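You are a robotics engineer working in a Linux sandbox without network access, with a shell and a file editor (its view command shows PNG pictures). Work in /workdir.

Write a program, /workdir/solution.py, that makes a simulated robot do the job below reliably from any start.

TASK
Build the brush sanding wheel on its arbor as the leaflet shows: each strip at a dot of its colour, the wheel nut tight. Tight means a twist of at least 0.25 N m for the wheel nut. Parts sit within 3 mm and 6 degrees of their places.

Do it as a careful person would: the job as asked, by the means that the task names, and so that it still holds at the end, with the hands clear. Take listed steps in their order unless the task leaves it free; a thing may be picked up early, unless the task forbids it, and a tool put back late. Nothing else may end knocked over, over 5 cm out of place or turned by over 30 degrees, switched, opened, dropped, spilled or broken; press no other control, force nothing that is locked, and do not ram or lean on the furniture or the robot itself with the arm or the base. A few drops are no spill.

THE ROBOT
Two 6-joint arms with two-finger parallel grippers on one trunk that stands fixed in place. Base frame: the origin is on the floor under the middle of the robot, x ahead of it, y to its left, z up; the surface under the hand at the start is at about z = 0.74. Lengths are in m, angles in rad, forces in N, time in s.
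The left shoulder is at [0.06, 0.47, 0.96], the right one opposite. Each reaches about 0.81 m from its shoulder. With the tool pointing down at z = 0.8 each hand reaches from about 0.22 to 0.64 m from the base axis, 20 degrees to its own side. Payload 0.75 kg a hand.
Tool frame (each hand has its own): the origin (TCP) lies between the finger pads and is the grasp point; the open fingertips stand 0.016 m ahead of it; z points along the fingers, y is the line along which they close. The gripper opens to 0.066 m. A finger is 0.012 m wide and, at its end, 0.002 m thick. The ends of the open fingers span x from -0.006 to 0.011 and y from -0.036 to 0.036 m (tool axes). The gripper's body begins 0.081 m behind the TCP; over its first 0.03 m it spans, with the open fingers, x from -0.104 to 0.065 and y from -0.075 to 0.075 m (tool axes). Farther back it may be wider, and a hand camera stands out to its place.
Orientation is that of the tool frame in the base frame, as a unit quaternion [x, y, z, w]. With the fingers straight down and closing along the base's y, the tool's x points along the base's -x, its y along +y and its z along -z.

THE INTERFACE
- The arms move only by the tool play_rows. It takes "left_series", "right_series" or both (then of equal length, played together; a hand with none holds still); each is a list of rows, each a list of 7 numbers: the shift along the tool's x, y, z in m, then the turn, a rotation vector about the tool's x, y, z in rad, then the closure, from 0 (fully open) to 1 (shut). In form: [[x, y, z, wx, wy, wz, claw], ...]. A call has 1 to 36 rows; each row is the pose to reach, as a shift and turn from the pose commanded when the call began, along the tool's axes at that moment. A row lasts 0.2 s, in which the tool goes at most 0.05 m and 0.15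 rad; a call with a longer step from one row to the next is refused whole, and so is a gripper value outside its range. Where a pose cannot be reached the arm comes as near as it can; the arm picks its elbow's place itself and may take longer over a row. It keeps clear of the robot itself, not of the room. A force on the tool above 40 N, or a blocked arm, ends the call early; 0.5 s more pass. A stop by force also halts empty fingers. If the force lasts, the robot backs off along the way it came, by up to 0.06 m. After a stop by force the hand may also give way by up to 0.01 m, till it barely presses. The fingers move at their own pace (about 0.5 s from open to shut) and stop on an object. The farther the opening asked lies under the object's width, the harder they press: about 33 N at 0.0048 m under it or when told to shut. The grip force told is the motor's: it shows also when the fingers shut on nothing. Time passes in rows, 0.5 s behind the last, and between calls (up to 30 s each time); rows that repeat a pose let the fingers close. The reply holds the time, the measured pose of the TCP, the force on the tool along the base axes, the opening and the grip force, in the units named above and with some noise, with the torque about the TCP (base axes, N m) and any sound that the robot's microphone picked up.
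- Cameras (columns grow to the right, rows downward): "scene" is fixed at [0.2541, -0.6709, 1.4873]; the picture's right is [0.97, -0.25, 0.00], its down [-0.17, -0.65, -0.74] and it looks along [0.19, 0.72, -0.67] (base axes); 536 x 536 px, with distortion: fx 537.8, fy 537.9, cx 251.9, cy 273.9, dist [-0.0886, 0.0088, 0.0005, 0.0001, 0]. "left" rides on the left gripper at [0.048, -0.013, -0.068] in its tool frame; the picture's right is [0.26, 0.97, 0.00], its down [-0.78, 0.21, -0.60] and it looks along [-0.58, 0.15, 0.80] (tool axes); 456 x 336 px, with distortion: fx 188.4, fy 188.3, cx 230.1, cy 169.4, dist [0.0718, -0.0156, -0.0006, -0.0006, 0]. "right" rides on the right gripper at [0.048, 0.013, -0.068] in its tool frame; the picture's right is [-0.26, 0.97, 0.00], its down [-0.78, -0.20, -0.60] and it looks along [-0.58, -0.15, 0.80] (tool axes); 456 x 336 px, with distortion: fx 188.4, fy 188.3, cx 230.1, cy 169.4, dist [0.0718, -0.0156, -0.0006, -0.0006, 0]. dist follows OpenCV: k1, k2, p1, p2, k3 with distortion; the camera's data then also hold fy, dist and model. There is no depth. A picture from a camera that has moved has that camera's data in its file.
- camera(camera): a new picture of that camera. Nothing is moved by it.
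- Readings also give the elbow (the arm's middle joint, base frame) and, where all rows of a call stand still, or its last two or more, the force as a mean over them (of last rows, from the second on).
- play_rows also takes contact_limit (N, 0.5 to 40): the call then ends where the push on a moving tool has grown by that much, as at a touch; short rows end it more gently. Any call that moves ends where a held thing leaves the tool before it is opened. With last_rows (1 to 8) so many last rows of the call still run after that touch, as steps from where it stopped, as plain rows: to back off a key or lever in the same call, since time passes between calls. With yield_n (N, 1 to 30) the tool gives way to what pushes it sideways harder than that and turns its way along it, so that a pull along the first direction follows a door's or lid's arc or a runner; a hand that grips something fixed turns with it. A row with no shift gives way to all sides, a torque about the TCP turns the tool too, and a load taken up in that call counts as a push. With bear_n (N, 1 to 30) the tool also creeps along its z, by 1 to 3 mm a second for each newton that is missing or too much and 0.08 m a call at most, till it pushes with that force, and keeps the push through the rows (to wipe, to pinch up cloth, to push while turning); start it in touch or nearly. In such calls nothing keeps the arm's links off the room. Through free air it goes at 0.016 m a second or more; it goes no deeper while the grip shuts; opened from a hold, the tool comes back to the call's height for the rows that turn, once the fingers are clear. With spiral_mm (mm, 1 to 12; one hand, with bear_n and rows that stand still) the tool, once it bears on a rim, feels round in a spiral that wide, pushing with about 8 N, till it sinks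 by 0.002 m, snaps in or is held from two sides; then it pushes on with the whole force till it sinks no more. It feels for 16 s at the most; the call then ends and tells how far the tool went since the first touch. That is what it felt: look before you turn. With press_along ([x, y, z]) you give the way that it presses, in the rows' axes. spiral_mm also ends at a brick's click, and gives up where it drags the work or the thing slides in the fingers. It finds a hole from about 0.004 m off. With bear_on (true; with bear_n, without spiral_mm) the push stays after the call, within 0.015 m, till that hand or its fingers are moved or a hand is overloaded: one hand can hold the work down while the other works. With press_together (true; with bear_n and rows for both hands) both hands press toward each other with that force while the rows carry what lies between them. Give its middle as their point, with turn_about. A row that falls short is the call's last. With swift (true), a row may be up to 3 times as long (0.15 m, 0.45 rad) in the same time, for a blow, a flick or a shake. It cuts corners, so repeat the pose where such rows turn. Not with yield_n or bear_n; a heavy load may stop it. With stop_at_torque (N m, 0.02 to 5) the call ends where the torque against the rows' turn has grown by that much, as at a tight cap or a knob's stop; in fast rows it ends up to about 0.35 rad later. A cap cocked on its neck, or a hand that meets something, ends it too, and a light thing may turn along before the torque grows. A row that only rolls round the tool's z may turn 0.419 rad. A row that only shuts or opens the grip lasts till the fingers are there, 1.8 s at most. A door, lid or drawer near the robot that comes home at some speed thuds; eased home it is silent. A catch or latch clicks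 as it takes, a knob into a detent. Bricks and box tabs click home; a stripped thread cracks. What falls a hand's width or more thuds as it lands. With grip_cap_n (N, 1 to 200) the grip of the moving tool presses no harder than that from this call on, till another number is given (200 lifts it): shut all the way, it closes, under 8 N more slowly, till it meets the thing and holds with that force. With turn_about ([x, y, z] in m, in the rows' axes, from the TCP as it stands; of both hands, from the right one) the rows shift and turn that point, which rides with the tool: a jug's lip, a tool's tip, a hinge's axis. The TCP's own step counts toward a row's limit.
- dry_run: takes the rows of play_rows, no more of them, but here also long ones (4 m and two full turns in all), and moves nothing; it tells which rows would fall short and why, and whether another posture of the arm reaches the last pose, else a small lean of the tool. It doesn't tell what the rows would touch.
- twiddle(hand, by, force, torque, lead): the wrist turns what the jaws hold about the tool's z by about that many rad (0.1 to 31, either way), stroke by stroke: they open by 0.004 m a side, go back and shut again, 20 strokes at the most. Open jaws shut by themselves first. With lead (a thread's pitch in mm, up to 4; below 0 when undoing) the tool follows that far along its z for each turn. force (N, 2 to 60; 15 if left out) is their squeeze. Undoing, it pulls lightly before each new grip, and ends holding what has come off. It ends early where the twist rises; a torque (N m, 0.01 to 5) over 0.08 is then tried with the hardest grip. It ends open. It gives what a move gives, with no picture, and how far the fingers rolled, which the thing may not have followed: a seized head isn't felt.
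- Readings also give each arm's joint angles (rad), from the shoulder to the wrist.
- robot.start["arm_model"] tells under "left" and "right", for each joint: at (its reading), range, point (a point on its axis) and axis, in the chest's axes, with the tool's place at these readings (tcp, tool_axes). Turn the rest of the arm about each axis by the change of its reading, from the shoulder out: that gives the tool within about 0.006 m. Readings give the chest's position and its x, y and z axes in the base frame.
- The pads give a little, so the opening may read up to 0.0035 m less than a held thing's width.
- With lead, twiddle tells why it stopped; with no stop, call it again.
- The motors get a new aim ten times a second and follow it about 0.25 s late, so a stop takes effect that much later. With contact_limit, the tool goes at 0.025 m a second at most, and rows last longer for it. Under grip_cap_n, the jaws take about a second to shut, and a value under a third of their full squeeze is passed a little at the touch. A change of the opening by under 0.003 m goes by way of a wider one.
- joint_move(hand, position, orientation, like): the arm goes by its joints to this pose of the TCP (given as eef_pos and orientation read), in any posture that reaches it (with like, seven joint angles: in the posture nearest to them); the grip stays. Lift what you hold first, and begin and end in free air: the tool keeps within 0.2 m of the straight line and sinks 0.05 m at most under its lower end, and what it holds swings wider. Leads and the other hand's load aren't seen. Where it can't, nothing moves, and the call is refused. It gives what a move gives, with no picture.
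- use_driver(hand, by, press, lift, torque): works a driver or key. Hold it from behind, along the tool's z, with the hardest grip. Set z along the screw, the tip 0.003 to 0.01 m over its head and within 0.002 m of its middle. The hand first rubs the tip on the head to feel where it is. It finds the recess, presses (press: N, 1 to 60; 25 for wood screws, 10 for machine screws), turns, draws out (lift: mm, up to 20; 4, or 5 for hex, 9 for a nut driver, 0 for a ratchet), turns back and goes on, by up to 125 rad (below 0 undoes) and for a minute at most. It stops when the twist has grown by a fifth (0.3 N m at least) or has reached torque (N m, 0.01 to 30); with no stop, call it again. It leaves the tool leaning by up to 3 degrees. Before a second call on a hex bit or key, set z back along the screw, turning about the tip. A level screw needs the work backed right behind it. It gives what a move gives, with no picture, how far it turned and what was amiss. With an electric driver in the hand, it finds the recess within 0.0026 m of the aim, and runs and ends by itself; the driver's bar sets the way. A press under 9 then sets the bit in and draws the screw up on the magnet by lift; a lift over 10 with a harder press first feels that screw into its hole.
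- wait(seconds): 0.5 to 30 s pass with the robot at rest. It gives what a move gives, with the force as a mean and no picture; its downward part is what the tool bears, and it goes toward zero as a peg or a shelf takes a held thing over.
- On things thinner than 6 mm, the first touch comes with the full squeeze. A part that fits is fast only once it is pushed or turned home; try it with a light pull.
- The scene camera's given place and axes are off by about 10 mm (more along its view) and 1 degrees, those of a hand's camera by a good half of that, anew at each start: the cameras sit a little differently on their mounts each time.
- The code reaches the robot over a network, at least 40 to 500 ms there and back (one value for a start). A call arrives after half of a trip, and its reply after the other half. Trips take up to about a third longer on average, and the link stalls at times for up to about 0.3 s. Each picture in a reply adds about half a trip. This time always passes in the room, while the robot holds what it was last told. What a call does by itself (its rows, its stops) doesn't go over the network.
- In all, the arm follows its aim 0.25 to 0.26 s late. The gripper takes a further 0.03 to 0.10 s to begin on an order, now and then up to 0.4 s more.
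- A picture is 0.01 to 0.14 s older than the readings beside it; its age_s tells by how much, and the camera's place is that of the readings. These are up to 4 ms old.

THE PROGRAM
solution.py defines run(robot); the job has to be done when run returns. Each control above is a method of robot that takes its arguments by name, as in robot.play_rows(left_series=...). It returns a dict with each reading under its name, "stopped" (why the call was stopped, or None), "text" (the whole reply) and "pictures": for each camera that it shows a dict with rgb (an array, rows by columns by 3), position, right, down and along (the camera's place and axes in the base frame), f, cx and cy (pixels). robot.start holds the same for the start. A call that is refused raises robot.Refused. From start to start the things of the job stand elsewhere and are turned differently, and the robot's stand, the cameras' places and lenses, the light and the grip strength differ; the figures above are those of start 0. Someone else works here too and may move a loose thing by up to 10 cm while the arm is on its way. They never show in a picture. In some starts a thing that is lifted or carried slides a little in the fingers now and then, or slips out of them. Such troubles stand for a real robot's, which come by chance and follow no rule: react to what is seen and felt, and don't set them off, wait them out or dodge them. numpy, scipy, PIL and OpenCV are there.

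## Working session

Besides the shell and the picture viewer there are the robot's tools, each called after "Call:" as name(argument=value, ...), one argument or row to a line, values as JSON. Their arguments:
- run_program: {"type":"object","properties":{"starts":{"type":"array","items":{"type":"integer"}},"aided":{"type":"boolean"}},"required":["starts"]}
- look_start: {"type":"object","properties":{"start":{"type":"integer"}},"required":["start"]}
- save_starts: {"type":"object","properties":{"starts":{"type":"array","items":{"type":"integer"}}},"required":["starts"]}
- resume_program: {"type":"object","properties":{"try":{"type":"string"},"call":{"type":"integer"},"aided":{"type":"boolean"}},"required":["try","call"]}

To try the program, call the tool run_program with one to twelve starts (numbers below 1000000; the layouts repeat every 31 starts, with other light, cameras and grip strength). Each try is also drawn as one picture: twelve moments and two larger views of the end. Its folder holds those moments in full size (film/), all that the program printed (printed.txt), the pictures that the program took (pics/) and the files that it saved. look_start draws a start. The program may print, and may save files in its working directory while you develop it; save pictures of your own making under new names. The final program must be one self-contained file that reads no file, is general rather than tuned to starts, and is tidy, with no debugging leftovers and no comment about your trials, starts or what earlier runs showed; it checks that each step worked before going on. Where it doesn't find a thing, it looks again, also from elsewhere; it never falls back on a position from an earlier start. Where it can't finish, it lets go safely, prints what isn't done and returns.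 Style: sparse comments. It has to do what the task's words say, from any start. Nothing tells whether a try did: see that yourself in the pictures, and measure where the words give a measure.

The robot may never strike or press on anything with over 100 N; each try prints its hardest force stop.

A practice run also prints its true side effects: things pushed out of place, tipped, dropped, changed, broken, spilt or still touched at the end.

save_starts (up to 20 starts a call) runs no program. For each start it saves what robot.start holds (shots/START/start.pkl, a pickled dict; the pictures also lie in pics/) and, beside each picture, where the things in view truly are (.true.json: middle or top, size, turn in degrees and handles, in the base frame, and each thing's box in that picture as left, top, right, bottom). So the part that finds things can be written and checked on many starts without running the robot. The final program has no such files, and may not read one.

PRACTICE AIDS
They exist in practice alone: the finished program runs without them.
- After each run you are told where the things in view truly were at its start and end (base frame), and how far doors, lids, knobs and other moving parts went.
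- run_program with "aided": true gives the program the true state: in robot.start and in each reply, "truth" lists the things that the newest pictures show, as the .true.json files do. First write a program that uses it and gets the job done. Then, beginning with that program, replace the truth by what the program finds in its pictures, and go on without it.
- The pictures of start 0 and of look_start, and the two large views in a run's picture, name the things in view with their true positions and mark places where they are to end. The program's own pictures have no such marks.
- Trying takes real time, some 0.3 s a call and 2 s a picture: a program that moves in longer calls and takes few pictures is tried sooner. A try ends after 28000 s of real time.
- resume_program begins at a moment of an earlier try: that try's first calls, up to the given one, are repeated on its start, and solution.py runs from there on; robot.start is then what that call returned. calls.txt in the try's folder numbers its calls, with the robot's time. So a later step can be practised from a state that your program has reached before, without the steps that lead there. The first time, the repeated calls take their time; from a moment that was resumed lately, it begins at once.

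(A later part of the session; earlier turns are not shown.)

```bash
cd /workdir && cat src/c_models.py src/d_arm.py
```

```text
# ---------------------------------------------------------------- shapes

def finger_shape(opening):
    """Outline of both fingers as the hand camera sees them; the frame is centred on the fingertips' width."""
    s = Shape(1.5)
    facing = np.array([50.0, 0, -50])
    for side in (-1, 1):
        m, o = np.array([1, side, 1]), np.array([0, side * opening / MM / 2, 0])
        for a, b, out, weight in (([4.1, -0.07, 16], [-4.1, -0.07, 16], [0, 0, 1], 3),
                                  ([-5.5, 0, 14], [-23.7, 5.1, -35], [-1, -1, 0], 1),
                                  ([5.2, 2.96, 14], [11.2, 15.78, -16], [1, 1, 0], 1)):
            s.edge(a * m + o, b * m + o, out * m + facing, out * m - facing, dark=1, weight=weight)
        blade = [[4.8, 0, 16], [-4.8, 0, 16], [4.8, 2.1, 16], [-4.8, 2.1, 16],
                 [-27.5, 6.1, -45], [24, 6.1, -45], [17, 28.2, -45], [-17, 28.2, -45]]
        root = [[x, y, z] for x in (-28, 27) for y, z in ((5, -30), (45, -30), (8, -70), (50, -70))]
        s.solids += [hull((np.array(part) * m + o) * MM) for part in (blade, root)]
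    return s


def rounded_square(half, radius, n=5):
    return np.concatenate([circle(radius, 4 * n, k * np.pi / 2)[:n + 1] + circle((half - radius) * 2 ** 0.5, 4, np.pi / 4)[k]
                           for k in range(4)])


def ring_shape(radius, bore, height, chamfer, dark=0):
    profile = np.array([(bore, 0), (radius - chamfer, 0), (radius, chamfer), (radius, height - chamfer),
                        (radius - chamfer, height), (bore, height), (bore, 0)])
    normals = unit(np.diff(profile, axis=0))[:, ::-1] * [1, -1]
    s = Shape(9)
    for i, (r, z) in enumerate(profile[1:-1]):
        n = 40 if r > bore else 20
        for a in np.arange(n) * 2 * np.pi / n:
            ends = [r / np.cos(np.pi / n) * heading(a + side * np.pi / n) + z * UP for side in (-1, 1)]
            s.edge(*ends, *(out * heading(a) + up * UP for out, up in normals[i:i + 2]), smooth=i < 3, dark=dark)
    s.spacing = 3
    s.solid(circle(radius - chamfer - 0.3, 24), 0.3, height - 0.3)
    return s.prism(circle(radius, 72), chamfer, height - chamfer, "s", solid=False, dark=dark)


PLATE_RIM, PLATE_TOP, HEX_TOP, STUD_TOP = 12.4 * MM, 14 * MM, 104.2 * MM, 124.2 * MM
SLOT_RADIUS, DOT_RADIUS, STRIP_HEIGHT = 22.1 * MM, 15.5 * MM, 60 * MM
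STAR = circle(1, 40) * (21.1 + 2.7 * np.cos(np.arange(40) * np.pi / 4))[:, None]


def plate_shape():
    s = Shape(4).prism(rounded_square(60, 12.5), 0, PLATE_RIM / MM)
    s.prism(circle(17 / 3 ** 0.5, 6), PLATE_TOP / MM, HEX_TOP / MM, "ts")
    return s.prism(circle(5, 16), HEX_TOP / MM, STUD_TOP / MM, "ts")


def hub_shape(mounted=False):
    """The x axis points to a corner of the bore, where a blue dot lies. Once mounted, only the top counts."""
    s = Shape(3)
    slot = np.array([[28.95, -1.72], [24.7, -1.72], [24.7, -3.3], [19.5, -3.3], [19.5, 3.3], [24.7, 3.3], [24.7, 1.72],
                     [28.95, 1.72], [28.47, 5.53], [27.42, 9.44]])
    turns = [rot_z(k * np.pi / 6)[:2, :2].T for k in range(12)]
    marks = [(circle(2.57, 8) + [DOT_RADIUS / MM, 0]) @ R for R in turns] + [np.concatenate([slot @ R for R in turns])]
    for outline in marks + ([] if mounted else [circle(11.3, 6)[::-1]]):
        s.prism(outline, 0, 60, "t", solid=False, inner=True)
    if mounted:
        return s.prism(circle(17 / 3 ** 0.5, 6), 60, 64.2, "").prism(circle(5, 12), 64.2, 84.2, "")
    s.spacing = 6
    for R, side in itertools.product(turns, (-1, 1)):
        foot = np.r_[[28.95, 1.72 * side] @ R, 0]
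        s.edge(foot, foot + 60 * UP, np.r_[[0, -side] @ R, 0], unit(foot), inner=True, weight=0.5)
    s.spacing = 4
    return s.prism(circle(28.9, 36), 0, 60, weight=0.6)


def nut_shape():
    s = Shape(4).prism(STAR, 11.1, 23, solid=False, dark=1).prism(circle(12.7, 20), 0, 11.1, "bs", dark=1)
    s.solid(circle(19, 10), 11.1, 23)
    return s.prism(circle(7.9, 16), 23, 23.8, "t", solid=False)


def strip_shape():
    """Origin under the bead, x toward the brush; the cloth faces -y."""
    bead, neck, holder = rectangle(-2.2, 2.2, -2.85, 2.85), rectangle(2.2, 7.7, -1.4, 1.4), rectangle(7.7, 17, -3.55, 3.55)
    profile = np.array([bead[0], bead[1], neck[0], neck[1], *holder, neck[2], neck[3], bead[2], bead[3]])
    s = Shape(2).prism(profile, 3, 60, "ts", solid=False).prism(holder, 0, 60, "b")
    s.prism(rectangle(-1.3, 1.3, -1.95, 1.95), 0, 3, "b")
    s.solid(bead, 3, 60)
    s.solid(neck, 0, 60)
    s.spacing = 3
    return s.prism(np.array([[17, -3.15], [52.8, -3.15], [50.8, 2.85], [17, 2.85]]), 0.5, 59, weight=0.6)


def leaflet_shape():
    s, corners = Shape(10), np.array([[0, -220, 1], [0, 220, 1], [139, 220, 246], [139, -220, 246]], float)
    face = unit(np.cross(corners[3] - corners[0], corners[1] - corners[0]))
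    for a, b in zip(corners, np.roll(corners, -1, 0)):
        s.edge(a, b, face, unit(np.cross(face, b - a)))
    return s


PLATE, LEAFLET = plate_shape(), leaflet_shape()


# ---------------------------------------------------------------- kinds of parts

def is_red(c):
    return c[..., 0] > 1.45 * np.maximum(c[..., 1], c[..., 2]) + 0.02


def is_blue(c):
    return (c[..., 2] > 1.3 * c[..., 0] + 0.02) & (c[..., 2] > 1.1 * c[..., 1])


def is_wood(c):
    return (c[..., 0] > 1.3 * c[..., 2] + 0.02) & (c[..., 1] > 1.12 * c[..., 2]) & (c[..., 0] < 1.6 * c[..., 1])


def is_dark(c):
    return c.max(-1) < 0.5


def is_grey(c):
    return (c.min(-1) > 0.3) & (c.max(-1) < 1.25 * c.min(-1))


class Block:
    """An obstacle: a rounded rectangle in its frame's xy plane, filled between two heights."""

    def __init__(self, T, top, radius=0.0, half=(0.0, 0.0), bottom=0.0):
        self.T, self.top, self.radius, self.half, self.bottom = T, top, radius, np.array(half), bottom

    def at(self, T):
        return Block(T @ self.T, self.top, self.radius, self.half, self.bottom)

    def distance(self, P):
        L = apply(inv(self.T), P)
        beside = np.abs(L[..., :2]) - self.half
        side = np.linalg.norm(np.maximum(beside, 0), axis=-1) + np.minimum(beside.max(-1), 0) - self.radius
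        over = np.maximum(L[..., 2] - self.top, self.bottom - L[..., 2])
        return np.where((side > 0) & (over > 0), np.hypot(side, over), np.maximum(side, over))

    def surface(self):
        around = circle(1, 12, np.pi / 12)
        outline = np.r_[self.radius * around + np.sign(around) * self.half, [(0, 0)]]
        return apply(self.T, [(x, y, z) for x, y in outline for z in np.linspace(self.bottom, self.top, 3)])


class Grasp:
    """The tool's pose in a part's frame, the width that is pinched, and how little this hold is liked."""

    def __init__(self, tip, toward, lean, width, cost=0.0):
        self.T = pose(leaning(toward, lean), tip) @ shift(z=-TIP)
        self.width, self.opening, self.cost = width, min(width + 0.022, OPEN), cost


class Kind:
    """A sort of part: edges, bulk, symmetry, coloured spots (points in mm, normal, test), top outline and grasps."""

    def __init__(self, name, shape, block, folds, spots, outline=None, grasps=()):
        self.name, self.shape, self.block, self.spots, self.outline, self.grasps = name, shape, block, spots, outline, grasps
        self.round = folds > 12
        self.turns = np.array([turn(2 * np.pi * k / folds) for k in range(folds)])
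        self.points = block.surface()
        self.middle = apply(block.T, [0, 0, block.top / 2])


def round_grasps(width, floor, beyond, liked, bearings=(0.0,)):
    """Pinches across the axis: the fingertips' lowest corner is at the floor's height, and so far beyond the axis."""
    return [Grasp(-beyond * heading(toward) + (floor + 4.8 * MM * np.sin(lean)) * UP, toward, lean, width, abs(lean - liked))
            for toward in bearings for lean in np.arange(10, 56, 5) * DEG]


def strip_grasps():
    """From end to end with the hand beside the strip, or across the holder with the hand over the bead or the brush."""
    def grasp(x, toward, lean, width, cost):
        return Grasp(np.array([x, 0, 0.051]) + 0.009 * leaning(toward, lean)[:, 2], toward, lean, width, cost)

    leans = np.arange(10, 56, 5) * DEG
    return ([grasp(0.0252, side * np.pi / 2, lean, 0.0535, abs(lean - 0.5) + 3 * max(lean - 0.75, 0))
             for side in (-1, 1) for lean in leans] +
            [grasp(0.012, toward, lean, 0.0063, cost + abs(lean - 0.5) + 4 * max(lean - 0.75, 0))
             for toward, cost in ((np.pi, 2.6), (0, 3.5)) for lean in leans])


def level(points, z):
    return np.c_[points, np.full(len(points), z)]


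def strip_kind(name, colour):
    faces = [(np.array([(x, y, z) for x in xs for z in range(8, 60, 11)], float), np.sign(y) * np.array([0, 1, 0]), test)
             for xs, y, test in (((12, 25, 42), -3.6, colour), ((12,), 3.6, colour), ((28, 42), 3, is_wood))]
    top = level([(0, 0), (10, 0), (12, 0), (14, 0)], 60), UP, colour
    tips = level([(x, 0.5) for x in range(22, 47, 6)], 59), UP, is_wood
    back = np.array([(-2.2, 0, z) for z in range(8, 60, 11)]), np.array([-1, 0, 0]), colour
    return Kind(name, strip_shape(), Block(shift(0.0252), STRIP_HEIGHT, half=(0.0274, 0.0036)), 1, faces + [top, tips, back],
                grasps=strip_grasps())


OPEN, TIP = 0.066, 16 * MM
COLLAR = Kind("spacer collar", ring_shape(18, 11.15, 16, 0.5), Block(shift(), 0.016, 0.018), 36,
              [(level(circle(14.2, 12), 16), UP, is_grey)], [circle(17.8), circle(10.5)],
              round_grasps(0.036, 2.5 * MM, 7 * MM, 0.7))
FLANGE = Kind("flange", ring_shape(28.8, 11.2, 10, 0.7, 1), Block(shift(), 0.010, 0.029), 36,
              [(level(circle(r, 12), 10), UP, is_dark) for r in (16, 25)], [circle(28.7), circle(10.5)],
              round_grasps(0.058, 1.5 * MM, 6 * MM, 0.6))
HUB = Kind("hub", hub_shape(), Block(shift(), 0.060, 0.029), 6,
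           [(level(circle(15.5, 6, start), 60), UP, test) for start, test in ((0, is_blue), (np.pi / 6, is_red))], None,
           round_grasps(0.058, 32 * MM, 8 * MM, 0.5, np.arange(4) * 15 * DEG))
WHEEL = Kind("wheel", hub_shape(True), HUB.block, 6, HUB.spots)
NUT = Kind("wheel nut", nut_shape(), Block(shift(), 0.024, 0.024), 5,
           [(level(circle(14, 10), 23.5), UP, is_dark)], [STAR],
           round_grasps(0.043, 8 * MM, 6 * MM, 0.7, np.array([18, 54]) * DEG))
COARSE, FINE = strip_kind("coarse strip", is_red), strip_kind("fine strip", is_blue)
RACK = Kind("rack", Shape(6).prism(rectangle(-127, 127, -40, 40), 0, 22.6), Block(shift(), 0.024, half=(0.13, 0.04)), 2,
            [(level([(x, y) for x in range(-120, 121, 20) for y in (-35, 35)], 23), UP, is_wood)])
POCKETS = [shift(0.04 * k - 0.101, 0.025, 0.008) @ turn(-np.pi / 2) for k in range(6)]


class Thing:
    """A part at pose T (None while unknown or in a hand); held is its pose in the tool's frame, goal where it is headed."""

    def __init__(self, kind, T=None):
        self.kind, self.T, self.held = kind, T, None
        self.last_place, self.rack, self.goal, self.fitted = None, None, None, False

    def lose(self):
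        if self.T is not None:
            self.last_place, self.T = self.T[:3, 3], None

    def block(self):
        return self.kind.block.at(self.T)
# ---------------------------------------------------------------- arms

UPPER_ARM, FOREARM, HAND, ELBOW_BEND = 0.30585, 0.3, 0.1997, 0.1963
JOINT_LOW = np.array([-2.95, -1.7, ELBOW_BEND + 0.3, -2.6, 0.25, -2.95])
JOINT_HIGH = np.array([2.95, 1.15, 2.9, 2.6, 2.1, 2.95])
PADS = shift(0.0045, 0, 0.001)
BACK_OFF = np.array([5, 9, 10, 12, 12, 12]) * 1e-3


def hand_points(opening):
    """Points on the fingers and the gripper's body, and the room that each needs."""
    back = np.array([0, 6, 12, 19, 27, 36, 46, 58, 70, 84.0])
    faces = ((0.1 * back, np.minimum(4.8 + 0.37 * back, 28)),
             (np.minimum(2.1 + 0.43 * back, 42), np.minimum(4.8 + 0.2 * back, 28)))
    fingers = np.concatenate([np.c_[a * half, side * (opening / MM / 2 + y), 16 - back]
                              for y, half in faces for a in (-1, 0, 1) for side in (-1, 1)])
    body = np.array([(x, y, z) for x in (-108, -85, -65, -45, -22, 0, 22, 42, 61) for y in np.linspace(-75, 75, 9)
                     for z in (-81, -125) if abs(y) < 40 or -70 < x < 50], float)
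    return np.r_[fingers, body] * MM, np.r_[0.02 * (16 - fingers[:, 2]), np.full(len(body), 5.0)] * MM


class Arm:
    """One arm, steered in true tool poses: joint offsets and the camera's mount are measured, friction is fed forward."""

    def __init__(self, robot, side):
        self.robot, self.side = robot, side
        self.sign = -1 if side == "left" else 1
        self.shoulder = np.array([0.06, -0.47 * self.sign, 0.96])
        self.offsets = np.zeros(6)
        self.trim = np.zeros((3, 6))
        self.take(robot.start)
        self.command, self.closure, self.way = None, 0.0, np.zeros(6)
        view = View(robot.start["pictures"][side])
        self.lens, self.given_mount = (view.f, view.c), inv(view.given) @ self.read
        self.mount = self.given_mount @ PADS
        self.load, self.grasp = None, None

    def take(self, reply):
        side = self.side
        self.read = pose(Rotation.from_quat(reply[side + "_orientation"]).as_matrix(), reply[side + "_eef_pos"])
        self.angles = np.delete(np.array(reply[side + "_joint angles"], float), 2)
        self.width = reply[side + "_gripper_width"]
        self.reply = reply

    def forward(self, q):
        a, b = q[1] + ELBOW_BEND, q[1] + q[2]
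        base = rot_z(self.sign * q[0])
        wrist = self.shoulder + base @ [UPPER_ARM * np.sin(a) + FOREARM * np.sin(b), 0,
                                        UPPER_ARM * np.cos(a) + FOREARM * np.cos(b)]
        R = base @ rot_y(b) @ rot_z(self.sign * q[3]) @ rot_y(q[4]) @ rot_z(self.sign * q[5])
        return pose(R, wrist + HAND * R[:, 2]) @ PADS

    def inverse(self, T):
        """Joint angles for one pose or a stack of them; beyond reach the elbow comes out straight."""
        T = T @ inv(PADS)
        w = T[..., :3, 3] - HAND * T[..., :3, 2] - self.shoulder
        bend = np.arccos(np.clip(((w ** 2).sum(-1) - UPPER_ARM ** 2 - FOREARM ** 2) / (2 * UPPER_ARM * FOREARM), -1, 1))
        bearing = np.arctan2(w[..., 1], w[..., 0])
        a = np.arctan2(np.hypot(w[..., 0], w[..., 1]), w[..., 2]) - np.arctan2(FOREARM * np.sin(bend),
                                                                              UPPER_ARM + FOREARM * np.cos(bend))
        base = Rotation.from_euler("ZY", np.stack([bearing, a + bend], -1).reshape(-1, 2)).as_matrix()
        M = base.reshape(T.shape[:-2] + (3, 3)).swapaxes(-1, -2) @ T[..., :3, :3]
        return np.stack([self.sign * bearing, a - ELBOW_BEND, bend + ELBOW_BEND,
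                         self.sign * np.arctan2(M[..., 1, 2], M[..., 0, 2]), np.arccos(np.clip(M[..., 2, 2], -1, 1)),
                         self.sign * np.arctan2(M[..., 2, 1], -M[..., 2, 0])], -1)

    def slack(self, T):
        """How far the joints stay from their limits at these poses (rad)."""
        q = self.inverse(T)
        return np.minimum(q - JOINT_LOW, JOINT_HIGH - q).min(-1)

    @property
    def q(self):
        return self.inverse(self.read @ PADS) + self.offsets

    @property
    def T(self):
        return self.forward(self.q)

    def lag(self, q, way):
        """Where the joints come to rest beside their command after moving each way (-1, 0, 1)."""
        lever = np.linalg.norm((self.forward(q)[:3, 3] - self.shoulder)[:2]) / 0.57
        sag = np.array([0, 0.0195 * lever, 0.007, 0, 0.003, 0])
        friction = np.array([0.002, 0.0135 * lever, 0.007, 0.003, 0.003, 0.002])
        trim = np.where(way == 0, (self.trim[1] + self.trim[2]) / 2, self.trim[way.astype(int), np.arange(6)])
        return sag - friction * way + trim

    def order(self, q, way):
        return self.forward(q - self.offsets - self.lag(q, way)) @ inv(PADS)

    def jump(self, q):
        """A joint move; afterwards the commanded pose is known again."""
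        C = self.order(q, np.sign(q - self.q) * (np.abs(q - self.q) > 0.002))
        self.take(self.robot.joint_move(hand=self.side, position=C[:3, 3].tolist(),
                                        orientation=Rotation.from_matrix(C[:3, :3]).as_quat().tolist(),
                                        like=np.insert(q - self.offsets, 2, 0).tolist()))
        self.command = C

    def regain(self):
        """After a call that ended early, commands the pose at which the arm stands."""
        try:
            self.jump(self.q)
        except self.robot.Refused:
            self.command = self.read

    def play(self, orders, openings=None, **options):
        rows, last = [], self.command
        for C, closure in zip(orders, [1 - o / OPEN for o in openings] if openings else [self.closure] * len(orders)):
            far, angle = gap(last, C)
            n = int(max(far / 0.048, angle / 0.145)) + 1
            rows += [(blend(last, C, k / n), closure) for k in range(1, n + 1)]
            last = C
        for i in range(0, len(rows), 36):
            series = [[*to_vec(inv(self.command) @ C).tolist(), float(c)] for C, c in rows[i:i + 36]]
            self.take(self.robot.play_rows(**{self.side + "_series": series}, **options))
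            self.command, self.closure = rows[i:i + 36][-1]
            why = self.reply["stopped"] or next((v for k, v in self.reply.items() if "out of reach" in k), None)
            if why:
                self.regain()
            if self.load and (self.width < 0.4 * self.grasp.width or "left the tool" in (why or "")):
                raise Lost(f"the {self.release().kind.name} slipped out of the fingers")
            if why:
                raise Stopped(f"the {self.side} arm {why}")

    def release(self):
        thing, self.load = self.load, None
        thing.T = self.T @ thing.held
        return thing

    def orders(self, path):
        out, last, way = [], self.q, np.zeros(6)
        for q in path:
            moved = np.abs(q - last) > 0.0012
            way, last = np.where(moved, np.sign(q - last), way), np.where(moved, q, last)
            out.append(self.order(q, way))
        return out

    def follow(self, path, opening=None, **options):
        self.play(self.orders(path), None if opening is None else [opening] * len(path), **options)

    def straight(self, A, B, step):
        far, angle = gap(A, B)
        n = int(max(far / step, angle / 0.11)) + 1
        return list(self.inverse(np.array([blend(A, B, k / n) for k in range(1, n + 1)])))

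    def line(self, T, step=0.015):
        self.follow(self.straight(self.T, T, step))

    def run_in(self, T, start, rows):
        """Eases into T from start with every joint first backed off, so that friction holds each by a like amount."""
        path = self.inverse(np.array([blend(start, T, 1 - (1 - k / rows) ** 1.4) for k in range(rows + 1)]))
        self.way = way = np.where(path[-1] < path[0], -1.0, 1.0)
        self.play([self.order(path[0] - way * BACK_OFF, -way)] * 2 + [self.order(q, way) for q in path])

    def learn(self, T, gain):
        """Takes the miss of a run into T as a correction for the next runs."""
        where = self.way.astype(int), np.arange(6)
        self.trim[where] = np.clip(self.trim[where] + gain * np.clip(self.q - self.inverse(T), -0.012, 0.012), -0.025, 0.025)

    def near(self, T, start, rows=5):
        self.run_in(T, start, rows)
        self.learn(T, 0.2)

    def reach(self, T, start, tolerance, tries, point=(0, 0, 0)):
        """Runs in till the point (tool frame) is where it lies at pose T, in height less exactly; returns the miss."""
        for _ in range(tries):
            self.run_in(T, start, 16)
            miss = np.linalg.norm((apply(self.T, point) - apply(T, point)) * [1, 1, 0.25])
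            self.learn(T, 0.45)
            if miss < tolerance:
                break
        return miss

    def press_on(self, A, B, step=0.6 * MM):
        """Carries the last run on from pose A to pose B."""
        self.play([self.order(q, self.way) for q in self.straight(A, B, step)])

    def grip(self, *openings):
        self.play([self.command] * len(openings), [min(opening, OPEN) for opening in openings])
        return self.width

    def look(self):
        view = View(self.robot.camera(camera=self.side)["pictures"][self.side])
        view.arm, view.width = self, self.width
        view.q = self.inverse(view.given @ self.given_mount @ PADS)
        self.place(view)
        return view

    def place(self, view):
        view.tool = self.forward(view.q + self.offsets)
        view.T = view.tool @ inv(self.mount)
        view.blockers = [(self.mount, finger_shape(view.width).solids)]

    def shows(self, point, T, margin=25):
        """Whether the point would lie well inside the picture, ahead of the fingers, with the tool at T."""
        P = apply(self.mount @ inv(T), point)
        u, v = P[:2] / max(P[2], 1e-3) * self.lens[0] + self.lens[1]
        return 0.04 < P[2] < 0.2 and margin < v < self.lens[1][1] and margin < u < 2 * self.lens[1][0] - margin

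    def aim(self, target, toward, lean, distance, above=0.35):
        """The tool pose that shows the target at this distance, so far above the picture's middle (rad)."""
        camera = inv(self.mount)
        ray = unit(rot_y(above) @ (camera[:3, 2] * [1, 0.6, 1]))
        R = leaning(toward, lean)
        return pose(R, np.asarray(target) - R @ (camera[:3, 3] + ray * distance))

    def fit_mount(self, views):
        prior, held = self.given_mount @ PADS, np.diag(np.array([0.006] * 3 + [0.008] * 3) ** -2)
        best = Fit(prior)
        for view in views:
            view.blockers, shape = [], finger_shape(view.width)
            shape.solids = []
            if best.score > 0.9:
                continue

            def nearness(T):
                offset, clear = match_edges(view, *shape.visible(view, T)[1:], 8)
                return -(clear * np.exp(-(offset / 5) ** 2)).mean()

            starts = sorted((prior @ shift(*d) for d in itertools.product(np.arange(-15, 16, 5) * MM, repeat=3)), key=nearness)
            best = max([best] + [fit_edges(view, shape, T, prior, held, (12, 9, 6, 4, 3, 2, 1.5)) for T in starts[:6]],
                       key=lambda fit: fit.score)
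        if best.score < 0.6:
            raise Failed(f"the {self.side} camera does not show its fingers")
        T = best.T
        for view in views:
            shape = finger_shape(view.width)
            shape.solids = []
            fit = fit_edges(view, shape, T, prior, held, (3, 2, 1.5, 1.5))
            if fit.score > 0.8:
                T, prior, held = fit.T, fit.T, held + fit.info / len(views)
        self.mount = T
        for view in views:
            self.place(view)
```

```bash
cd /workdir && cat src/e_find.py src/f_cell.py
```

```text
# ---------------------------------------------------------------- finding things

def ground_map(view, z, centre, half, cell):
    """The picture laid on the plane at height z: colours, which cells are seen, and the cells' places."""
    xs = centre[0] + np.arange(-half[0], half[0], cell)
    ys = centre[1] + np.arange(-half[1], half[1], cell)
    P = np.stack([*np.meshgrid(xs, ys, indexing="ij"), np.full((len(xs), len(ys)), z)], -1)
    C = apply(inv(view.T), P)
    uv = view.project(C)
    seen = (C[..., 2] > 0.02) & (view.sample(view.free(), uv) > 0.99)
    seen &= (view.T[2, 3] - z) > 0.35 * np.linalg.norm(C, axis=-1)
    return view.sample(view.soft, uv), seen, P


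def peaks(score, count, spread, floor):
    top = (score >= cv2.dilate(score, np.ones((spread, spread), np.uint8))) & (score > floor)
    index = np.argwhere(top)
    return [tuple(i) for i in index[np.argsort(-score[top])][:count]]


def outline_places(view, loops, z, centre, half, cell, yaws=(0.0,), count=5):
    """Likely places (score, x, y, yaw) of a level outline at height z, given as closed loops in mm."""
    rgb, seen, P = ground_map(view, z, centre, half, cell)
    grey = cv2.GaussianBlur(np.log(rgb.mean(2) + 30), (0, 0), 0.8)
    g = cv2.Scharr(grey, -1, 0, 1, scale=1 / 32) + 1j * cv2.Scharr(grey, -1, 1, 0, scale=1 / 32)
    field = g ** 2 / np.maximum(np.abs(g), 0.04) / (np.abs(g) + 1e-6) * cv2.erode(seen.astype(np.uint8), np.ones((5, 5)))
    n = int(np.linalg.norm(np.concatenate(loops), axis=1).max() * MM / cell) + 3
    found = []
    for yaw in yaws:
        kernel, total = np.zeros((2 * n + 1, 2 * n + 1), complex), 0
        for loop in loops:
            points = (loop @ [1, 1j]) * np.exp(1j * yaw) * MM / cell
            for a, b in zip(points, np.roll(points, -1)):
                steps = int(2 * abs(b - a)) + 1
                p = a + (b - a) * (np.arange(steps) + 0.5) / steps
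                np.add.at(kernel, (np.rint(p.real).astype(int) + n, np.rint(p.imag).astype(int) + n),
                          -(b - a) ** 2 / abs(b - a) / steps)
                total += abs(b - a)
        score = sum(cv2.filter2D(part(field).astype(np.float32), -1, part(kernel / total).astype(np.float32),
                                 borderType=cv2.BORDER_CONSTANT) for part in (np.real, np.imag))
        found += [(score[i], *P[i][:2], yaw) for i in peaks(score, count, max(3, n // 2), 0.2)]
    return sorted(found, reverse=True)[:count]


def refine(view, shape, guess, sigma, radius=0.0, depths=(1.0,), count=1):
    """Fits of a shape near a guess (base frame), first slid by up to radius (m); camera frame, the best first."""
    prior = inv(view.T) @ guess
    reach = radius * view.f[0] / max(np.linalg.norm(prior[:3, 3]), 0.05)
    starts = [pose(prior[:3, :3], prior[:3, 3] * depth) for depth in depths]
    if radius:
        starts = [T for start in starts for T in slide(view, shape, start, reach, count)] or starts
    return sorted((fit_edges(view, shape, T, prior, sigma, (5, 4, 3, 2, 1.5, 1.5)) for T in starts), key=lambda fit: -fit.score)


def adjoint(T):
    x, y, z = T[:3, 3]
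    A = np.zeros((6, 6))
    A[:3, :3] = A[3:, 3:] = T[:3, :3]
    A[:3, 3:] = np.array([[0, -z, y], [z, 0, -x], [-y, x, 0]]) @ T[:3, :3]
    return A


def calibrate(arms, sightings, plate):
    """Joint offsets of both arms and the plate's pose, from (arm, joint readings, fit of the plate) triples."""
    whiten = []
    for arm, _, fit in sightings:
        A = adjoint(inv(fit.T) @ arm.mount @ shift(z=-0.03))
        cover = 9 * np.linalg.inv(fit.info + np.eye(6)) + A @ np.diag([0.0008 ** 2] * 3 + [0.006 ** 2] * 3) @ A.T
        whiten.append(np.linalg.cholesky(np.linalg.inv(cover)).T)

    def residuals(x):
        offsets, T = dict(zip(arms, x[:12].reshape(2, 6))), pose(rot_z(x[15]), x[12:15])
        misses = [W @ to_vec(inv(fit.T) @ arm.mount @ inv(arm.forward(q + offsets[arm])) @ T)
                  for (arm, q, fit), W in zip(sightings, whiten)]
        return np.r_[np.ravel(misses), x[:12] / np.tile([0.02, 0.025, 0.035, 0.05, 0.05, 0.06], 2), (x[14] - TABLE) / 0.002]

    x = np.r_[arms[0].offsets, arms[1].offsets, plate[:3, 3], yaw_of(plate)]
    for loss in ("soft_l1", "cauchy"):
        x = least_squares(residuals, x, loss=loss, f_scale=2.0, x_scale=0.01).x
    arms[0].offsets, arms[1].offsets = x[:6], x[6:12]
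    misses = np.linalg.norm(residuals(x)[:-13].reshape(-1, 6), axis=1)
    return pose(rot_z(x[15]), x[12:15]), misses


def paint(view, kind, T):
    """The share of the kind's coloured spots that look right with the thing at T (camera frame); None if few are seen."""
    eye, shares, counts = inv(T)[:3, 3], [], []
    for points, normal, test in kind.spots:
        P = points * MM
        P = P[(unit(eye - P) @ normal > 0.12) & view.sees(apply(T, P))]
        P = P[~hidden(P + 0.5 * MM * normal, eye, kind.shape.solids)]
        hits = test(view.sample(view.soft, view.project(apply(T, P))) / view.white)
        shares.append(hits.sum() / max(len(hits), 1))
        counts.append(min(len(hits), 5))
    return np.average(shares, weights=counts) if sum(counts) >= 4 else None


def rest_sigma(kind, across, yaw):
    """How far a thing that rests on something level may differ from a guess."""
    return [across, across, 1.5 * MM, 0.015, 0.015, 0.002 if kind.round else yaw]


def sight(view, kind, guess, sigma, radius=0.0, depths=(1.0,), count=1, coloured=True):
    """A fit of the kind near a guess, whose score also counts colour and how much of the thing is in view."""
    fits = refine(view, kind.shape, guess, sigma, radius, depths, count)
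    for fit in fits:
        colour = paint(view, kind, fit.T) if coloured else 1.0
        fit.score *= 0.8 if colour is None else min(1.0, 0.15 + 1.1 * colour)
        fit.score *= min(1.0, fit.count / (0.3 * len(kind.shape.facing(fit.T)[0]) + 10))
        fit.world = view.T @ fit.T
    return max(fits, key=lambda fit: fit.score)


def dot_places(view, z, centre, half, cell=1.5 * MM):
    """Likely places (score, x, y, yaw) of the hub's ring of alternating dots."""
    rgb, seen, P = ground_map(view, z, centre, half, cell)
    rgb = rgb / view.white
    blueness = ((rgb[..., 2] - rgb[..., 0]) / (rgb.sum(2) + 0.3) * seen).astype(np.float32)
    s = np.arange(-14, 15) * cell
    w = s[:, None] + 1j * s
    ring = np.exp(-((np.abs(w) - DOT_RADIUS) / 0.0025) ** 2)
    kernel = ring / ring.sum() * np.exp(6j * np.angle(w))
    answer = sum(k * cv2.filter2D(blueness, -1, part(kernel).astype(np.float32)) for k, part in ((1, np.real), (1j, np.imag)))
    score = np.abs(answer).astype(np.float32)
    return [(score[i], *P[i][:2], np.angle(answer[i]) / 6) for i in peaks(score, 2, 21, 0.02)]


def find_round(views, kind, floor=TABLE):
    """Poses of upright things of a round kind, the surest first."""
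    found = []
    for view in views:
        z = floor + kind.block.top - MM
        centre = view.on_plane(view.c - [0, 40], z)
        centre = view.T[:3, 3] + (centre - view.T[:3, 3]) * min(1.0, 0.3 / np.linalg.norm(centre - view.T[:3, 3]))
        if kind is HUB:
            places = dot_places(view, z, centre, (0.3, 0.3))
        else:
            yaws = (0.0,) if kind.round else np.arange(0, 72, 12) * DEG
            places = outline_places(view, kind.outline, z, centre, (0.3, 0.3), 0.002, yaws, 4)
        for _, x, y, yaw in places:
            fit = sight(view, kind, shift(x, y, floor) @ turn(yaw), rest_sigma(kind, 0.005, 0.1), 0.003)
            if fit.score > 0.45:
                found.append((fit.score * min(1.0, 0.3 / np.linalg.norm(fit.T[:3, 3])), view, fit.world))
    clusters = []
    for score, view, T in sorted(found, key=lambda f: -f[0]):
        near = [c for c in clusters if np.linalg.norm(c[1][:3, 3] - T[:3, 3]) < 0.015]
        if near:
            near[0][0].setdefault(view, score)
        else:
            clusters.append(({view: score}, T))
    return sorted(((sum(scores.values()), upright(T)) for scores, T in clusters), key=lambda c: -c[0])


def combine(views, kind, T, across, yaw):
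    """The level pose of a thing near T on which the views agree, and its best score."""
    fits = [sight(view, kind, T, rest_sigma(kind, across, yaw), across) for view in views]
    weights = np.array([fit.score ** 3 * fit.count / np.linalg.norm(fit.T[:3, 3]) ** 2 for fit in fits]) + 1e-9
    move = np.average([to_vec(inv(T) @ fit.world) for fit in fits], axis=0, weights=weights)
    return T @ shift(*move[:2]) @ turn(move[5]), max(fit.score for fit in fits)


def find_racks(views):
    """Poses of the racks, each turned so that its strips' beads lie toward +y, with the kind of strips in it."""
    centre, half, cell = (0.52, 0.03), (0.36, 0.62), 0.004
    votes = total = 0
    for view in views:
        rgb, seen, P = ground_map(view, TABLE + 0.015, centre, half, cell)
        rgb = rgb / view.white
        weight = (seen & ~is_red(rgb) & ~is_blue(rgb)) / np.linalg.norm(P - view.T[:3, 3], axis=-1) ** 2
        votes, total = votes + weight * is_wood(rgb), total + weight
    wood = (votes / np.maximum(total, 1e-6) - 0.4 * (total > 0)).astype(np.float32)
    s = np.arange(-40, 41) * cell
    found = []
    for yaw in np.arange(-90, 90, 3) * DEG:
        w = (s[:, None] + 1j * s) * np.exp(-1j * yaw)
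        inside = (np.abs(w.real) < 0.128) & (np.abs(w.imag) < 0.041)
        score = cv2.filter2D(wood, -1, (inside / inside.sum()).astype(np.float32), borderType=cv2.BORDER_CONSTANT)
        found += [(score[i], *P[i][:2], yaw) for i in peaks(score, 3, 31, 0.2)]
    racks = []
    for _, x, y, yaw in sorted(found, reverse=True):
        if all(np.hypot(x - T[0, 3], y - T[1, 3]) > 0.15 for T, _ in racks):
            T = shift(x, y, TABLE) @ turn(yaw)
            near = [view for view in views if np.linalg.norm(view.T[:3, 3] - T[:3, 3]) < 0.42]
            for across in (0.012, 0.004):
                T = combine(near or views, RACK, T, across, 0.05)[0]
            options = [(T @ R, kind) for R in RACK.turns for kind in (COARSE, FINE)]
            racks.append(max(options, key=lambda o: sum(painted(near, o[1], o[0] @ pocket) for pocket in POCKETS)))
    return racks


def painted(views, kind, T):
    shares = [paint(view, kind, inv(view.T) @ T) for view in views]
    return np.mean([s for s in shares if s is not None] or [0.0])


def find_leaflet(views, plate):
    """The leaflet's pose: its foot is a long line behind the plate, along which its outline is slid."""
    foot, lines = [np.array([[0, -220.0], [0, 220]])], []
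    for view in views:
        lines += outline_places(view, foot, TABLE, plate[:2, 3] + [0.17, 0], (0.12, 0.45), 0.004, np.arange(-21, 22, 1.5) * DEG, 2)
    options = []
    for _, x, y, yaw in sorted((line for line in lines if line[1] > plate[0, 3] + 0.07), reverse=True)[:8]:
        T = shift(x, y, TABLE) @ turn(yaw) @ shift(y=plate[1, 3] - y)
        steps, score = np.arange(-0.15, 0.15, 0.003), 0
        for view in views:
            k, _, normal, dark = LEAFLET.visible(view, inv(view.T) @ T)
            uv = view.pixel(apply(T, LEAFLET.rows[k, None, :3] + steps[:, None] * [0, 1, 0]))
            if len(k):
                clear = [contrast(view, uv + d * normal[:, None], normal, dark)[1] for d in (-3, -1.5, 0, 1.5, 3)]
                score = score + np.minimum(np.max(clear, 0) / 0.05, 1).sum(0)
        options.append((np.max(score), T @ shift(y=steps[np.argmax(score)])))
    return max(options, key=lambda option: option[0])[1] if options else None
# ---------------------------------------------------------------- moving among things

def room(points, margins, poses, blocks):
    """For each pose, the least distance of the points from the table and the blocks."""
    P = np.einsum("nij,kj->nki", poses[:, :3, :3], points) + poses[:, None, :3, 3]
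    least = P[..., 2] - TABLE
    for block in blocks:
        near = block.distance(poses[:, :3, 3]) < 0.22
        if near.any():
            least[near] = np.minimum(least[near], block.distance(P[near]))
    return (least - margins).min(1)


def joint_path(waypoints):
    path = []
    for a, b in zip(waypoints, waypoints[1:]):
        n = int(np.linalg.norm((b - a) / [0.075, 0.075, 0.11, 0.13, 0.13, 0.14])) + 1
        if np.abs(b - a).max() > 1e-6:
            path += [a + (b - a) * k / n for k in range(1, n + 1)]
    return path


class Cell:
    """Both arms and what stands on the table."""

    def __init__(self, robot):
        self.robot = robot
        self.arms = [Arm(robot, "left"), Arm(robot, "right")]
        self.stand = Block(shift(), 0.91, half=(0.165, 1))
        self.leaflet = Block(shift(0.92, 0, TABLE), 0.29, half=(0.28, 1))
        self.unknown = [Block(shift(z=TABLE), 0.14, half=(2, 2))]
        self.plate, self.arbor, self.things = None, [], []
        self.working = None

    def blocks(self, *ignored):
        return ([self.stand, self.leaflet] + [block for block in self.unknown if block not in ignored] + self.arbor +
                [thing.block() for thing in self.things if thing not in ignored and thing.T is not None])

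    @staticmethod
    def rest_angles(arm):
        return arm.inverse(pose(leaning(np.pi, 0), (0.3, -0.52 * arm.sign, 1.0)))

    def begin(self):
        for arm in self.arms[::-1]:
            arm.jump(self.rest_angles(arm))

    def park(self):
        if self.working:
            self.travel(self.working, self.working.forward(self.rest_angles(self.working)))
            self.working = None

    def travel(self, arm, T, opening=None):
        """Takes the hand to T by its joints, over whatever is in the way."""
        if self.working is not arm:
            self.park()
            self.working = arm
        points, margins = hand_points(max(arm.width, opening or 0))
        if arm.load:
            carried = apply(arm.load.held, arm.load.kind.points)
            points, margins = np.r_[points, carried], np.r_[margins, np.zeros(len(carried))]
        a, b, blocks, best = arm.q, arm.inverse(T), self.blocks(arm.load), None
        for first, second in sorted(itertools.product((0, 0.06, 0.14, 0.25, 0.4), repeat=2), key=sum):
            path = joint_path([a, a - [0, first, 0, 0, 0, 0], b - [0, second, 0, 0, 0, 0], b]) or [b]
            poses = np.array([arm.forward(q) for q in [a] + [q for p, r in zip([a] + path, path) for q in ((p + r) / 2, r)]])
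            free = room(points, margins, poses, blocks)
            ends = [free[k] + 0.25 * np.linalg.norm(poses[:, :3, 3] - poses[k, :3, 3], axis=1) for k in (0, -1)]
            lack = (np.minimum(np.minimum(*ends) - 2 * MM, 0.025) - free).max()
            if best is None or lack < best[0] - 2 * MM:
                best = lack, path
            if lack <= 0:
                break
        arm.follow(best[1], opening)

    def viewpoint(self, target, distance, arms=None, bearing=None, slant=0.2):
        """An arm and a pose from which its camera sees the target, as nearly as can be from the bearing and slant."""
        options = []
        for arm in arms or self.arms:
            home = bearing_of(arm.shoulder - target)
            grid = list(itertools.product(home + np.arange(-80, 81, 16) * DEG, np.arange(-0.5, 1.15, 0.1)))
            poses = np.array([arm.aim(target, toward, lean, distance) for toward, lean in grid])
            towards, leans = np.array(grid).T
            free = room(*hand_points(OPEN), poses, self.blocks())
            cost = 2 * np.abs(leans + 0.28 - slant) + 0.5 * np.abs(wrap(towards - (home if bearing is None else bearing)))
            cost += 0.3 * (arm is not self.working) + 1000 * np.maximum(0.03 - free, 0) + 1000 * (arm.slack(poses) < 0.04)
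            options.append((cost.min(), arm.side, arm, poses[cost.argmin()]))
        cost, _, arm, T = min(options)
        return (arm, T) if cost < 12 else (None, None)

    def look_at(self, target, distance, arms=None, bearing=None, slant=0.2):
        for more in (0, 0.04, 0.08, 0.14, 0.2):
            arm, T = self.viewpoint(np.asarray(target, float), distance + more, arms, bearing, slant)
            if arm:
                self.travel(arm, T, None if arm.load else OPEN)
                return arm.look()
        raise Failed("no way to look at a place")

    def cover(self, view, *ignored):
        """Lets the known things hide what lies behind them in this view."""
        known = [(self.plate, PLATE)] + [(thing.T, thing.kind.shape) for thing in self.things
                                         if thing not in ignored and thing.T is not None]
        view.blockers[1:] = [(inv(view.T) @ T, shape.solids) for T, shape in known if gap(view.T, T)[0] < 0.45]
        return view

    def overview(self, distance=0.3, slant=0.2):
        spots = (0.33, 0.42), (0.52, 0.42), (0.68, 0.36), (0.6, 0.2), (0.52, 0.04), (0.42, 0.22), (0.33, 0.06)
        return [self.look_at((x, 0.03 - y * arm.sign, TABLE), distance, [arm], np.pi, slant)
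                for arm in self.arms for x, y in spots]

    def survey(self):
        """Looks over the table, finds the arbor's plate, and calibrates both arms on it."""
        views = self.overview()
        for arm in self.arms:
            arm.fit_mount([view for view in views if view.arm is arm])
        loose, outline = [0.03] * 3 + [0.08] * 3, [rounded_square(60, 12.5)]
        found = []
        for view in views:
            for _, x, y, yaw in outline_places(view, outline, TABLE + PLATE_RIM, (0.5, 0.03), (0.3, 0.4), 0.004, np.arange(-40, 45, 10) * DEG, 2):
                fit = refine(view, PLATE, shift(x, y, TABLE) @ turn(yaw), loose, 0.008, (0.96, 1, 1.04))[0]
                found.append((fit.score * min(fit.count, 250), view.T @ fit.T))
        self.plate = max(found, key=lambda f: f[0])[1]
        self.plate = shift(*self.plate[:2, 3], TABLE) @ turn(wrap(yaw_of(self.plate), np.pi / 2))
        self.unknown = [Block(shift(z=TABLE), 0.075, half=(2, 2)), Block(self.plate, STUD_TOP + 0.01, 0.03)]
        close = []
        for arm in self.arms[::-1]:
            home = bearing_of(arm.shoulder - self.plate[:3, 3])
            for swing, slant in ((-1.1, 1.0), (-0.5, 0.5), (0.1, 1.0), (0.6, 0.5), (1.1, 1.0)):
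                close.append(self.look_at(self.plate[:3, 3] + 0.03 * UP, 0.22, [arm], home + swing, slant))
        for radius, sigma in ((0.03, loose), (0.005, [0.01] * 3 + [0.02] * 3), (0.003, [0.01] * 3 + [0.02] * 3)):
            fits = [(view, refine(view, PLATE, self.plate, sigma, radius, (0.96, 1, 1.04))[0]) for view in close + views]
            self.sightings = [(view.arm, view.q, fit) for view, fit in fits if fit.score > 0.6 and fit.count > 150]
            self.plate, misses = calibrate(self.arms, self.sightings, self.plate)
            for view in close + views:
                view.arm.place(view)
        for arm in self.arms:
            if sum(a is arm and miss < 3 for (a, _, _), miss in zip(self.sightings, misses)) < 3:
                raise Failed(f"the {arm.side} camera does not find the arbor's plate")
        self.arbor = [Block(self.plate, PLATE_TOP, 0.012, (0.048, 0.048)), Block(self.plate, HEX_TOP, 0.01),
                      Block(self.plate, STUD_TOP, 0.006)]
        self.arbor += [Block(self.plate @ shift(x, y), PLATE_TOP + 0.008, 0.008) for x in (-0.045, 0.045) for y in (-0.045, 0.045)]
        leaflet = find_leaflet(views, self.plate)
        if leaflet is not None:
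            self.leaflet = Block(leaflet @ pose(rot_y(0.514)) @ shift(0.1), 0.29, half=(0.103, 0.23), bottom=-0.1)
        return close + views
```

```bash
cd /workdir && cat src/g_handle.py src/i_run.py
```

```text
# ---------------------------------------------------------------- finding and handling loose things

STAND_OFF = 0.04
REGRASP_COST = 2.0


class Handler(Cell):
    """Finds loose things, and brings them to where they are wanted, changing the hold on the table if need be."""

    def take_stock(self):
        views = self.survey()
        self.things = [Thing(kind) for kind in (HUB, FLANGE, FLANGE, NUT, COLLAR)]
        for thing in self.things:
            self.spot(views, thing)
        racks = find_racks(views)[:2]
        if len({kind for _, kind in racks}) < 2:
            racks = find_racks(views + self.overview(0.24, 0.6))[:2]
        if len({kind for _, kind in racks}) < 2:
            raise Failed("the racks of strips are not found")
        for T, kind in racks:
            rack = Thing(RACK, T)
            self.things.append(rack)
            for pocket in POCKETS:
                self.things.append(Thing(kind, T @ pocket))
                self.things[-1].rack = rack
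        self.unknown = []

    def loose(self, *kinds):
        return [thing for thing in self.things if thing.kind in kinds and not thing.fitted]

    def spot(self, views, thing):
        """Gives the thing the surest pose in these views that no other thing takes up."""
        others = self.blocks(thing, *self.unknown)
        if thing.kind in (COARSE, FINE):
            raise Failed("strips are not sought yet")
        for score, T in find_round(views, thing.kind):
            if score > 0.5 and min(block.distance(apply(T, thing.kind.middle)) for block in others) > 0.004:
                thing.T = T
                return True
        return False

    def search(self, thing):
        """Looks for a thing round its last place, then all over the table."""
        views = []
        self.unknown = [Block(shift(z=TABLE), 0.075, half=(2, 2))]
        try:
            if thing.last_place is not None:
                place = np.r_[thing.last_place[:2], TABLE]
                for bearing, slant in ((np.pi, 0.2), (np.pi / 2, 0.6), (-np.pi / 2, 0.6)):
                    views.append(self.look_at(place, 0.25, None, bearing, slant))
            if not (views and self.spot(views, thing)) and not self.spot(views + self.overview(0.26, 0.4), thing):
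                raise Failed(f"the {thing.kind.name} is not found")
        finally:
            self.unknown = []

    def hold_costs(self, thing, places, rise, grasps=None, ignored=()):
        """For each place, arm and grasp: the cost of the best turn of the thing, and which turn that is."""
        kind, blocks, grasps = thing.kind, self.blocks(thing, *ignored), grasps or thing.kind.grasps
        turned = (np.array(places)[:, None] @ kind.turns).reshape(-1, 4, 4)
        cost = np.full((len(turned), 2, len(grasps)), np.inf)
        for (a, arm), (g, grasp) in itertools.product(enumerate(self.arms), enumerate(grasps)):
            T = turned @ grasp.T
            slack = np.min([arm.slack(P) for P in (T, T @ shift(z=-STAND_OFF - 0.015), shift(z=rise) @ T)], 0)
            k = np.flatnonzero(slack > 0.04)
            if len(k):
                free = np.min([room(*hand_points(grasp.opening), P, blocks) for P in (T[k], T[k] @ shift(z=-STAND_OFF))], 0)
                cost[k, a, g] = (grasp.cost + 4 * np.maximum(0.3 - slack[k], 0) + 150 * np.maximum(0.005 - free, 0) +
                                 1500 * np.maximum(-free, 0) + np.where(free < -0.004, np.inf, 0))
        cost = cost.reshape(len(places), len(kind.turns), 2, -1)
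        return cost.min(1), cost.argmin(1)

    def stations(self, thing, shunned=()):
        """Free places on the table at which the thing may be stood, and how tight each is."""
        spots = np.array([(x, y, TABLE) for x in np.arange(0.33, 0.5, 0.02) for y in np.arange(-0.3, 0.33, 0.02)])
        free = np.min([block.distance(spots + 0.005 * UP) for block in self.blocks(thing) + list(shunned)], 0)
        chosen = []
        for k in np.argsort(-np.minimum(free, 0.075) + 0.02 * np.abs(spots[:, 1]) + 0.05 * np.abs(spots[:, 0] - 0.37)):
            if len(chosen) < 8 and all(np.linalg.norm(spots[k] - spots[j]) > 0.07 for j in chosen):
                chosen.append(k)
        yaws = np.arange(0, 359 / len(thing.kind.turns), 15) * DEG
        return ([shift(*spots[k]) @ turn(yaw) @ shift(-thing.kind.middle[0]) for k in chosen for yaw in yaws],
                np.repeat(np.where(free[chosen] > 0.04, 40 * np.maximum(0.075 - free[chosen], 0), np.inf), len(yaws)))

    def route(self, thing, goals, rise):
        """The next move: its cost, arm and grasp, the turn at the pick, where the thing goes, and the goal's number if it is one."""
        pick, pick_turn = self.hold_costs(thing, [thing.T], 0.04)
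        put, put_turn = self.hold_costs(thing, goals, rise)
        places = list(goals)
        if not (pick + put).min() < pick.min() + put.min() + REGRASP_COST:
            stations, tight = self.stations(thing)
            at, at_turn = self.hold_costs(thing, stations, 0.04)
            direct = put
            for _ in range(2):
                onward = (at + put.min(0)).min((1, 2)) + REGRASP_COST + tight
                put = np.r_[direct, at + onward[:, None, None]]
            places, put_turn = places + stations, np.r_[put_turn, at_turn]
        n, a, g = np.unravel_index((pick + put).argmin(), put.shape)
        turns = thing.kind.turns
        return ((pick + put)[n, a, g], self.arms[a], thing.kind.grasps[g], turns[pick_turn[0, a, g]],
                places[n] @ turns[put_turn[n, a, g]], n if n < len(goals) else None)

    def make_room(self, thing):
        """Stands a part aside that keeps the hands from this thing."""
        hard = self.hold_costs(thing, [thing.T], 0.04)[0].min()
        options = [(self.hold_costs(thing, [thing.T], 0.04, ignored=[other])[0].min(), k, other)
                   for k, other in enumerate(self.loose(COLLAR, FLANGE, HUB, NUT, COARSE, FINE))
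                   if other is not thing and other.T is not None and gap(other.T, thing.T)[0] < 0.2]
        for cost, _, other in sorted(options):
            if cost < hard - 2 * REGRASP_COST:
                stations, tight = self.stations(other, [Block(upright(thing.T), 0.1, 0.12)])
                places = [place for place, cost in zip(stations, tight) if cost <= tight.min() + 0.5]
                cost, arm, grasp, turned, target, _ = self.route(other, places, 0.04)
                if np.isfinite(cost):
                    self.pick(arm, other, grasp, turned)
                    self.set_down(arm, target, grasp.opening)
                    return True
        return False

    def pick(self, arm, thing, grasp, turned):
        kind, T = thing.kind, thing.T @ turned
        self.travel(arm, T @ grasp.T @ shift(z=-STAND_OFF - 0.012), grasp.opening)
        for _ in range(3):
            ready = T @ grasp.T @ shift(z=-STAND_OFF)
            arm.near(ready, ready @ shift(z=-0.008))
            fit = sight(self.cover(arm.look(), thing), kind, T, rest_sigma(kind, 0.008, 0.12), 0.015, count=3)
            if fit.score < (0.42 if kind.round else 0.55):
                thing.lose()
                raise Lost(f"the {kind.name} is not where it was")
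            (far, angle), T = gap(T, upright(fit.world)), upright(fit.world)
            thing.T = T
            if far < 0.008 and angle < 0.12:
                break
        goal = T @ grasp.T
        if arm.reach(goal, goal @ shift(z=-0.03), 0, 1) > 1.6 * MM:
            arm.reach(goal, goal @ shift(z=-0.008), 1.6 * MM, 2)
        thing.held = inv(arm.T) @ T
        thing.held[1, 3] = inv(grasp.T)[1, 3]
        if abs(arm.grip(0) - grasp.width) > 0.004:
            self.let_go(arm, grasp.opening)
            thing.lose()
            raise Lost(f"the grip missed the {kind.name}")
        arm.load, arm.grasp, thing.T, thing.rack = thing, grasp, None, None
        arm.line(shift(z=0.04) @ arm.T, 0.008)

    def let_go(self, arm, opening):
        width = arm.width
        if arm.load:
            arm.release()
        arm.grip(*(min(width + more, opening) for more in (0.004, 0.008)), opening)
        arm.line(arm.T @ shift(z=-STAND_OFF), 0.01)

    def check_hold(self, arm):
        """Measures how the thing sits in the hand; returns the picture."""
        thing, view = arm.load, arm.look()
        edge_on = arm.grasp.width < 0.012
        sigma = np.array([0.004] * 3 + [0.05, 0.05, 0.002 if thing.kind.round else 0.05]) * (0.25 if edge_on else 1)
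        best = sight(view, thing.kind, view.tool @ thing.held, sigma, 0.002 if edge_on else 0.004, count=2, coloured=False)
        to_beat = best.score + 0.1
        for swing in () if edge_on or best.score > 0.75 else (0, -0.1, 0.1, -0.2, 0.2, -0.3, 0.3, -0.45, 0.45):
            guess = view.tool @ pose(rot_y(swing), (0, 0, 0.009)) @ shift(z=-0.009) @ thing.held
            fit = sight(view, thing.kind, guess, sigma, 0.008, (0.96, 1.04), coloured=False)
            if fit.score > max(best.score, to_beat):
                best = fit
        if best.score < (0.25 if edge_on else 0.42):
            raise Lost(f"the {thing.kind.name} sits askew in the hand")
        thing.held = inv(view.tool) @ best.world
        return view

    @staticmethod
    def twisted(arm):
        """How far the held thing has swung in the fingers (rad)."""
        return tilt_of(arm.grasp.T @ arm.load.held)

    def carry(self, arm, T):
        """Takes the held thing to pose T, coming down on it."""
        goal = T @ inv(arm.load.held)
        if gap(arm.T, goal)[0] > 0.02:
            self.travel(arm, shift(z=0.012) @ goal)
        arm.near(goal, shift(z=0.006) @ goal)

    def set_down(self, arm, T, opening, look=True):
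        thing = arm.load
        self.carry(arm, shift(z=0.012) @ T)
        if look:
            self.check_hold(arm)
        goal = T @ inv(thing.held)
        arm.reach(shift(z=0.003) @ goal, shift(z=0.009) @ goal, 2 * MM, 2)
        arm.press_on(shift(z=0.003) @ goal, shift(z=-0.004) @ goal)
        self.let_go(arm, opening)
        thing.T = shift(z=TABLE - thing.T[2, 3]) @ upright(thing.T)

    def put_aside(self, arm):
        """Stands whatever the hand holds on the table."""
        thing, grasp = arm.load, Grasp(UP, 0, 0, arm.grasp.width)
        foot = (arm.T @ thing.held)[:3, 3]
        arm.line(shift(z=np.clip(TABLE + STUD_TOP + 0.01 - foot[2], 0.01, 0.12)) @ arm.T, 0.005)
        stations, tight = self.stations(thing)
        measured = thing.held
        for share in (0, 0.5, 1):
            thing.held = blend(measured, inv(arm.grasp.T), share)
            grasp.T = shift(z=0.002) @ inv(thing.held)
            cost, best_turn = (a[:, self.arms.index(arm), 0] for a in self.hold_costs(thing, stations, 0.04, [grasp]))
            n = (cost + np.minimum(tight, 10)).argmin()
            if np.isfinite(cost[n]):
                break
        self.set_down(arm, stations[n] @ thing.kind.turns[best_turn[n]], grasp.opening, look=False)

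    def fetch(self, thing, goals, rise):
        """Ends with the thing in a hand that can take it to a goal: the arm, the grasp, and that pose."""
        for _ in range(6):
            if thing.T is None:
                self.search(thing)
            cost, arm, grasp, turned, target, number = self.route(thing, goals, rise)
            if self.hold_costs(thing, [thing.T], 0.04)[0].min() > 5 and self.make_room(thing):
                continue
            if not np.isfinite(cost):
                raise Failed(f"no hold takes the {thing.kind.name} to its place")
            self.pick(arm, thing, grasp, turned)
            if number is not None:
                return arm, grasp, target
            self.set_down(arm, target, grasp.opening)
        raise Failed(f"the {thing.kind.name} does not get into a fit hold")
def run(robot):
    job = Job(robot)
    try:
        job.build()
        print("The wheel is built and its nut is tight.")
    except (Failed, robot.Refused) as trouble:
        job.give_up()
        left = [thing.kind.name for thing in job.things if thing.kind is not RACK and not thing.fitted]
        print(f"Not finished: {trouble}. Still to be fitted: {', '.join(left) or 'everything'}.")
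```

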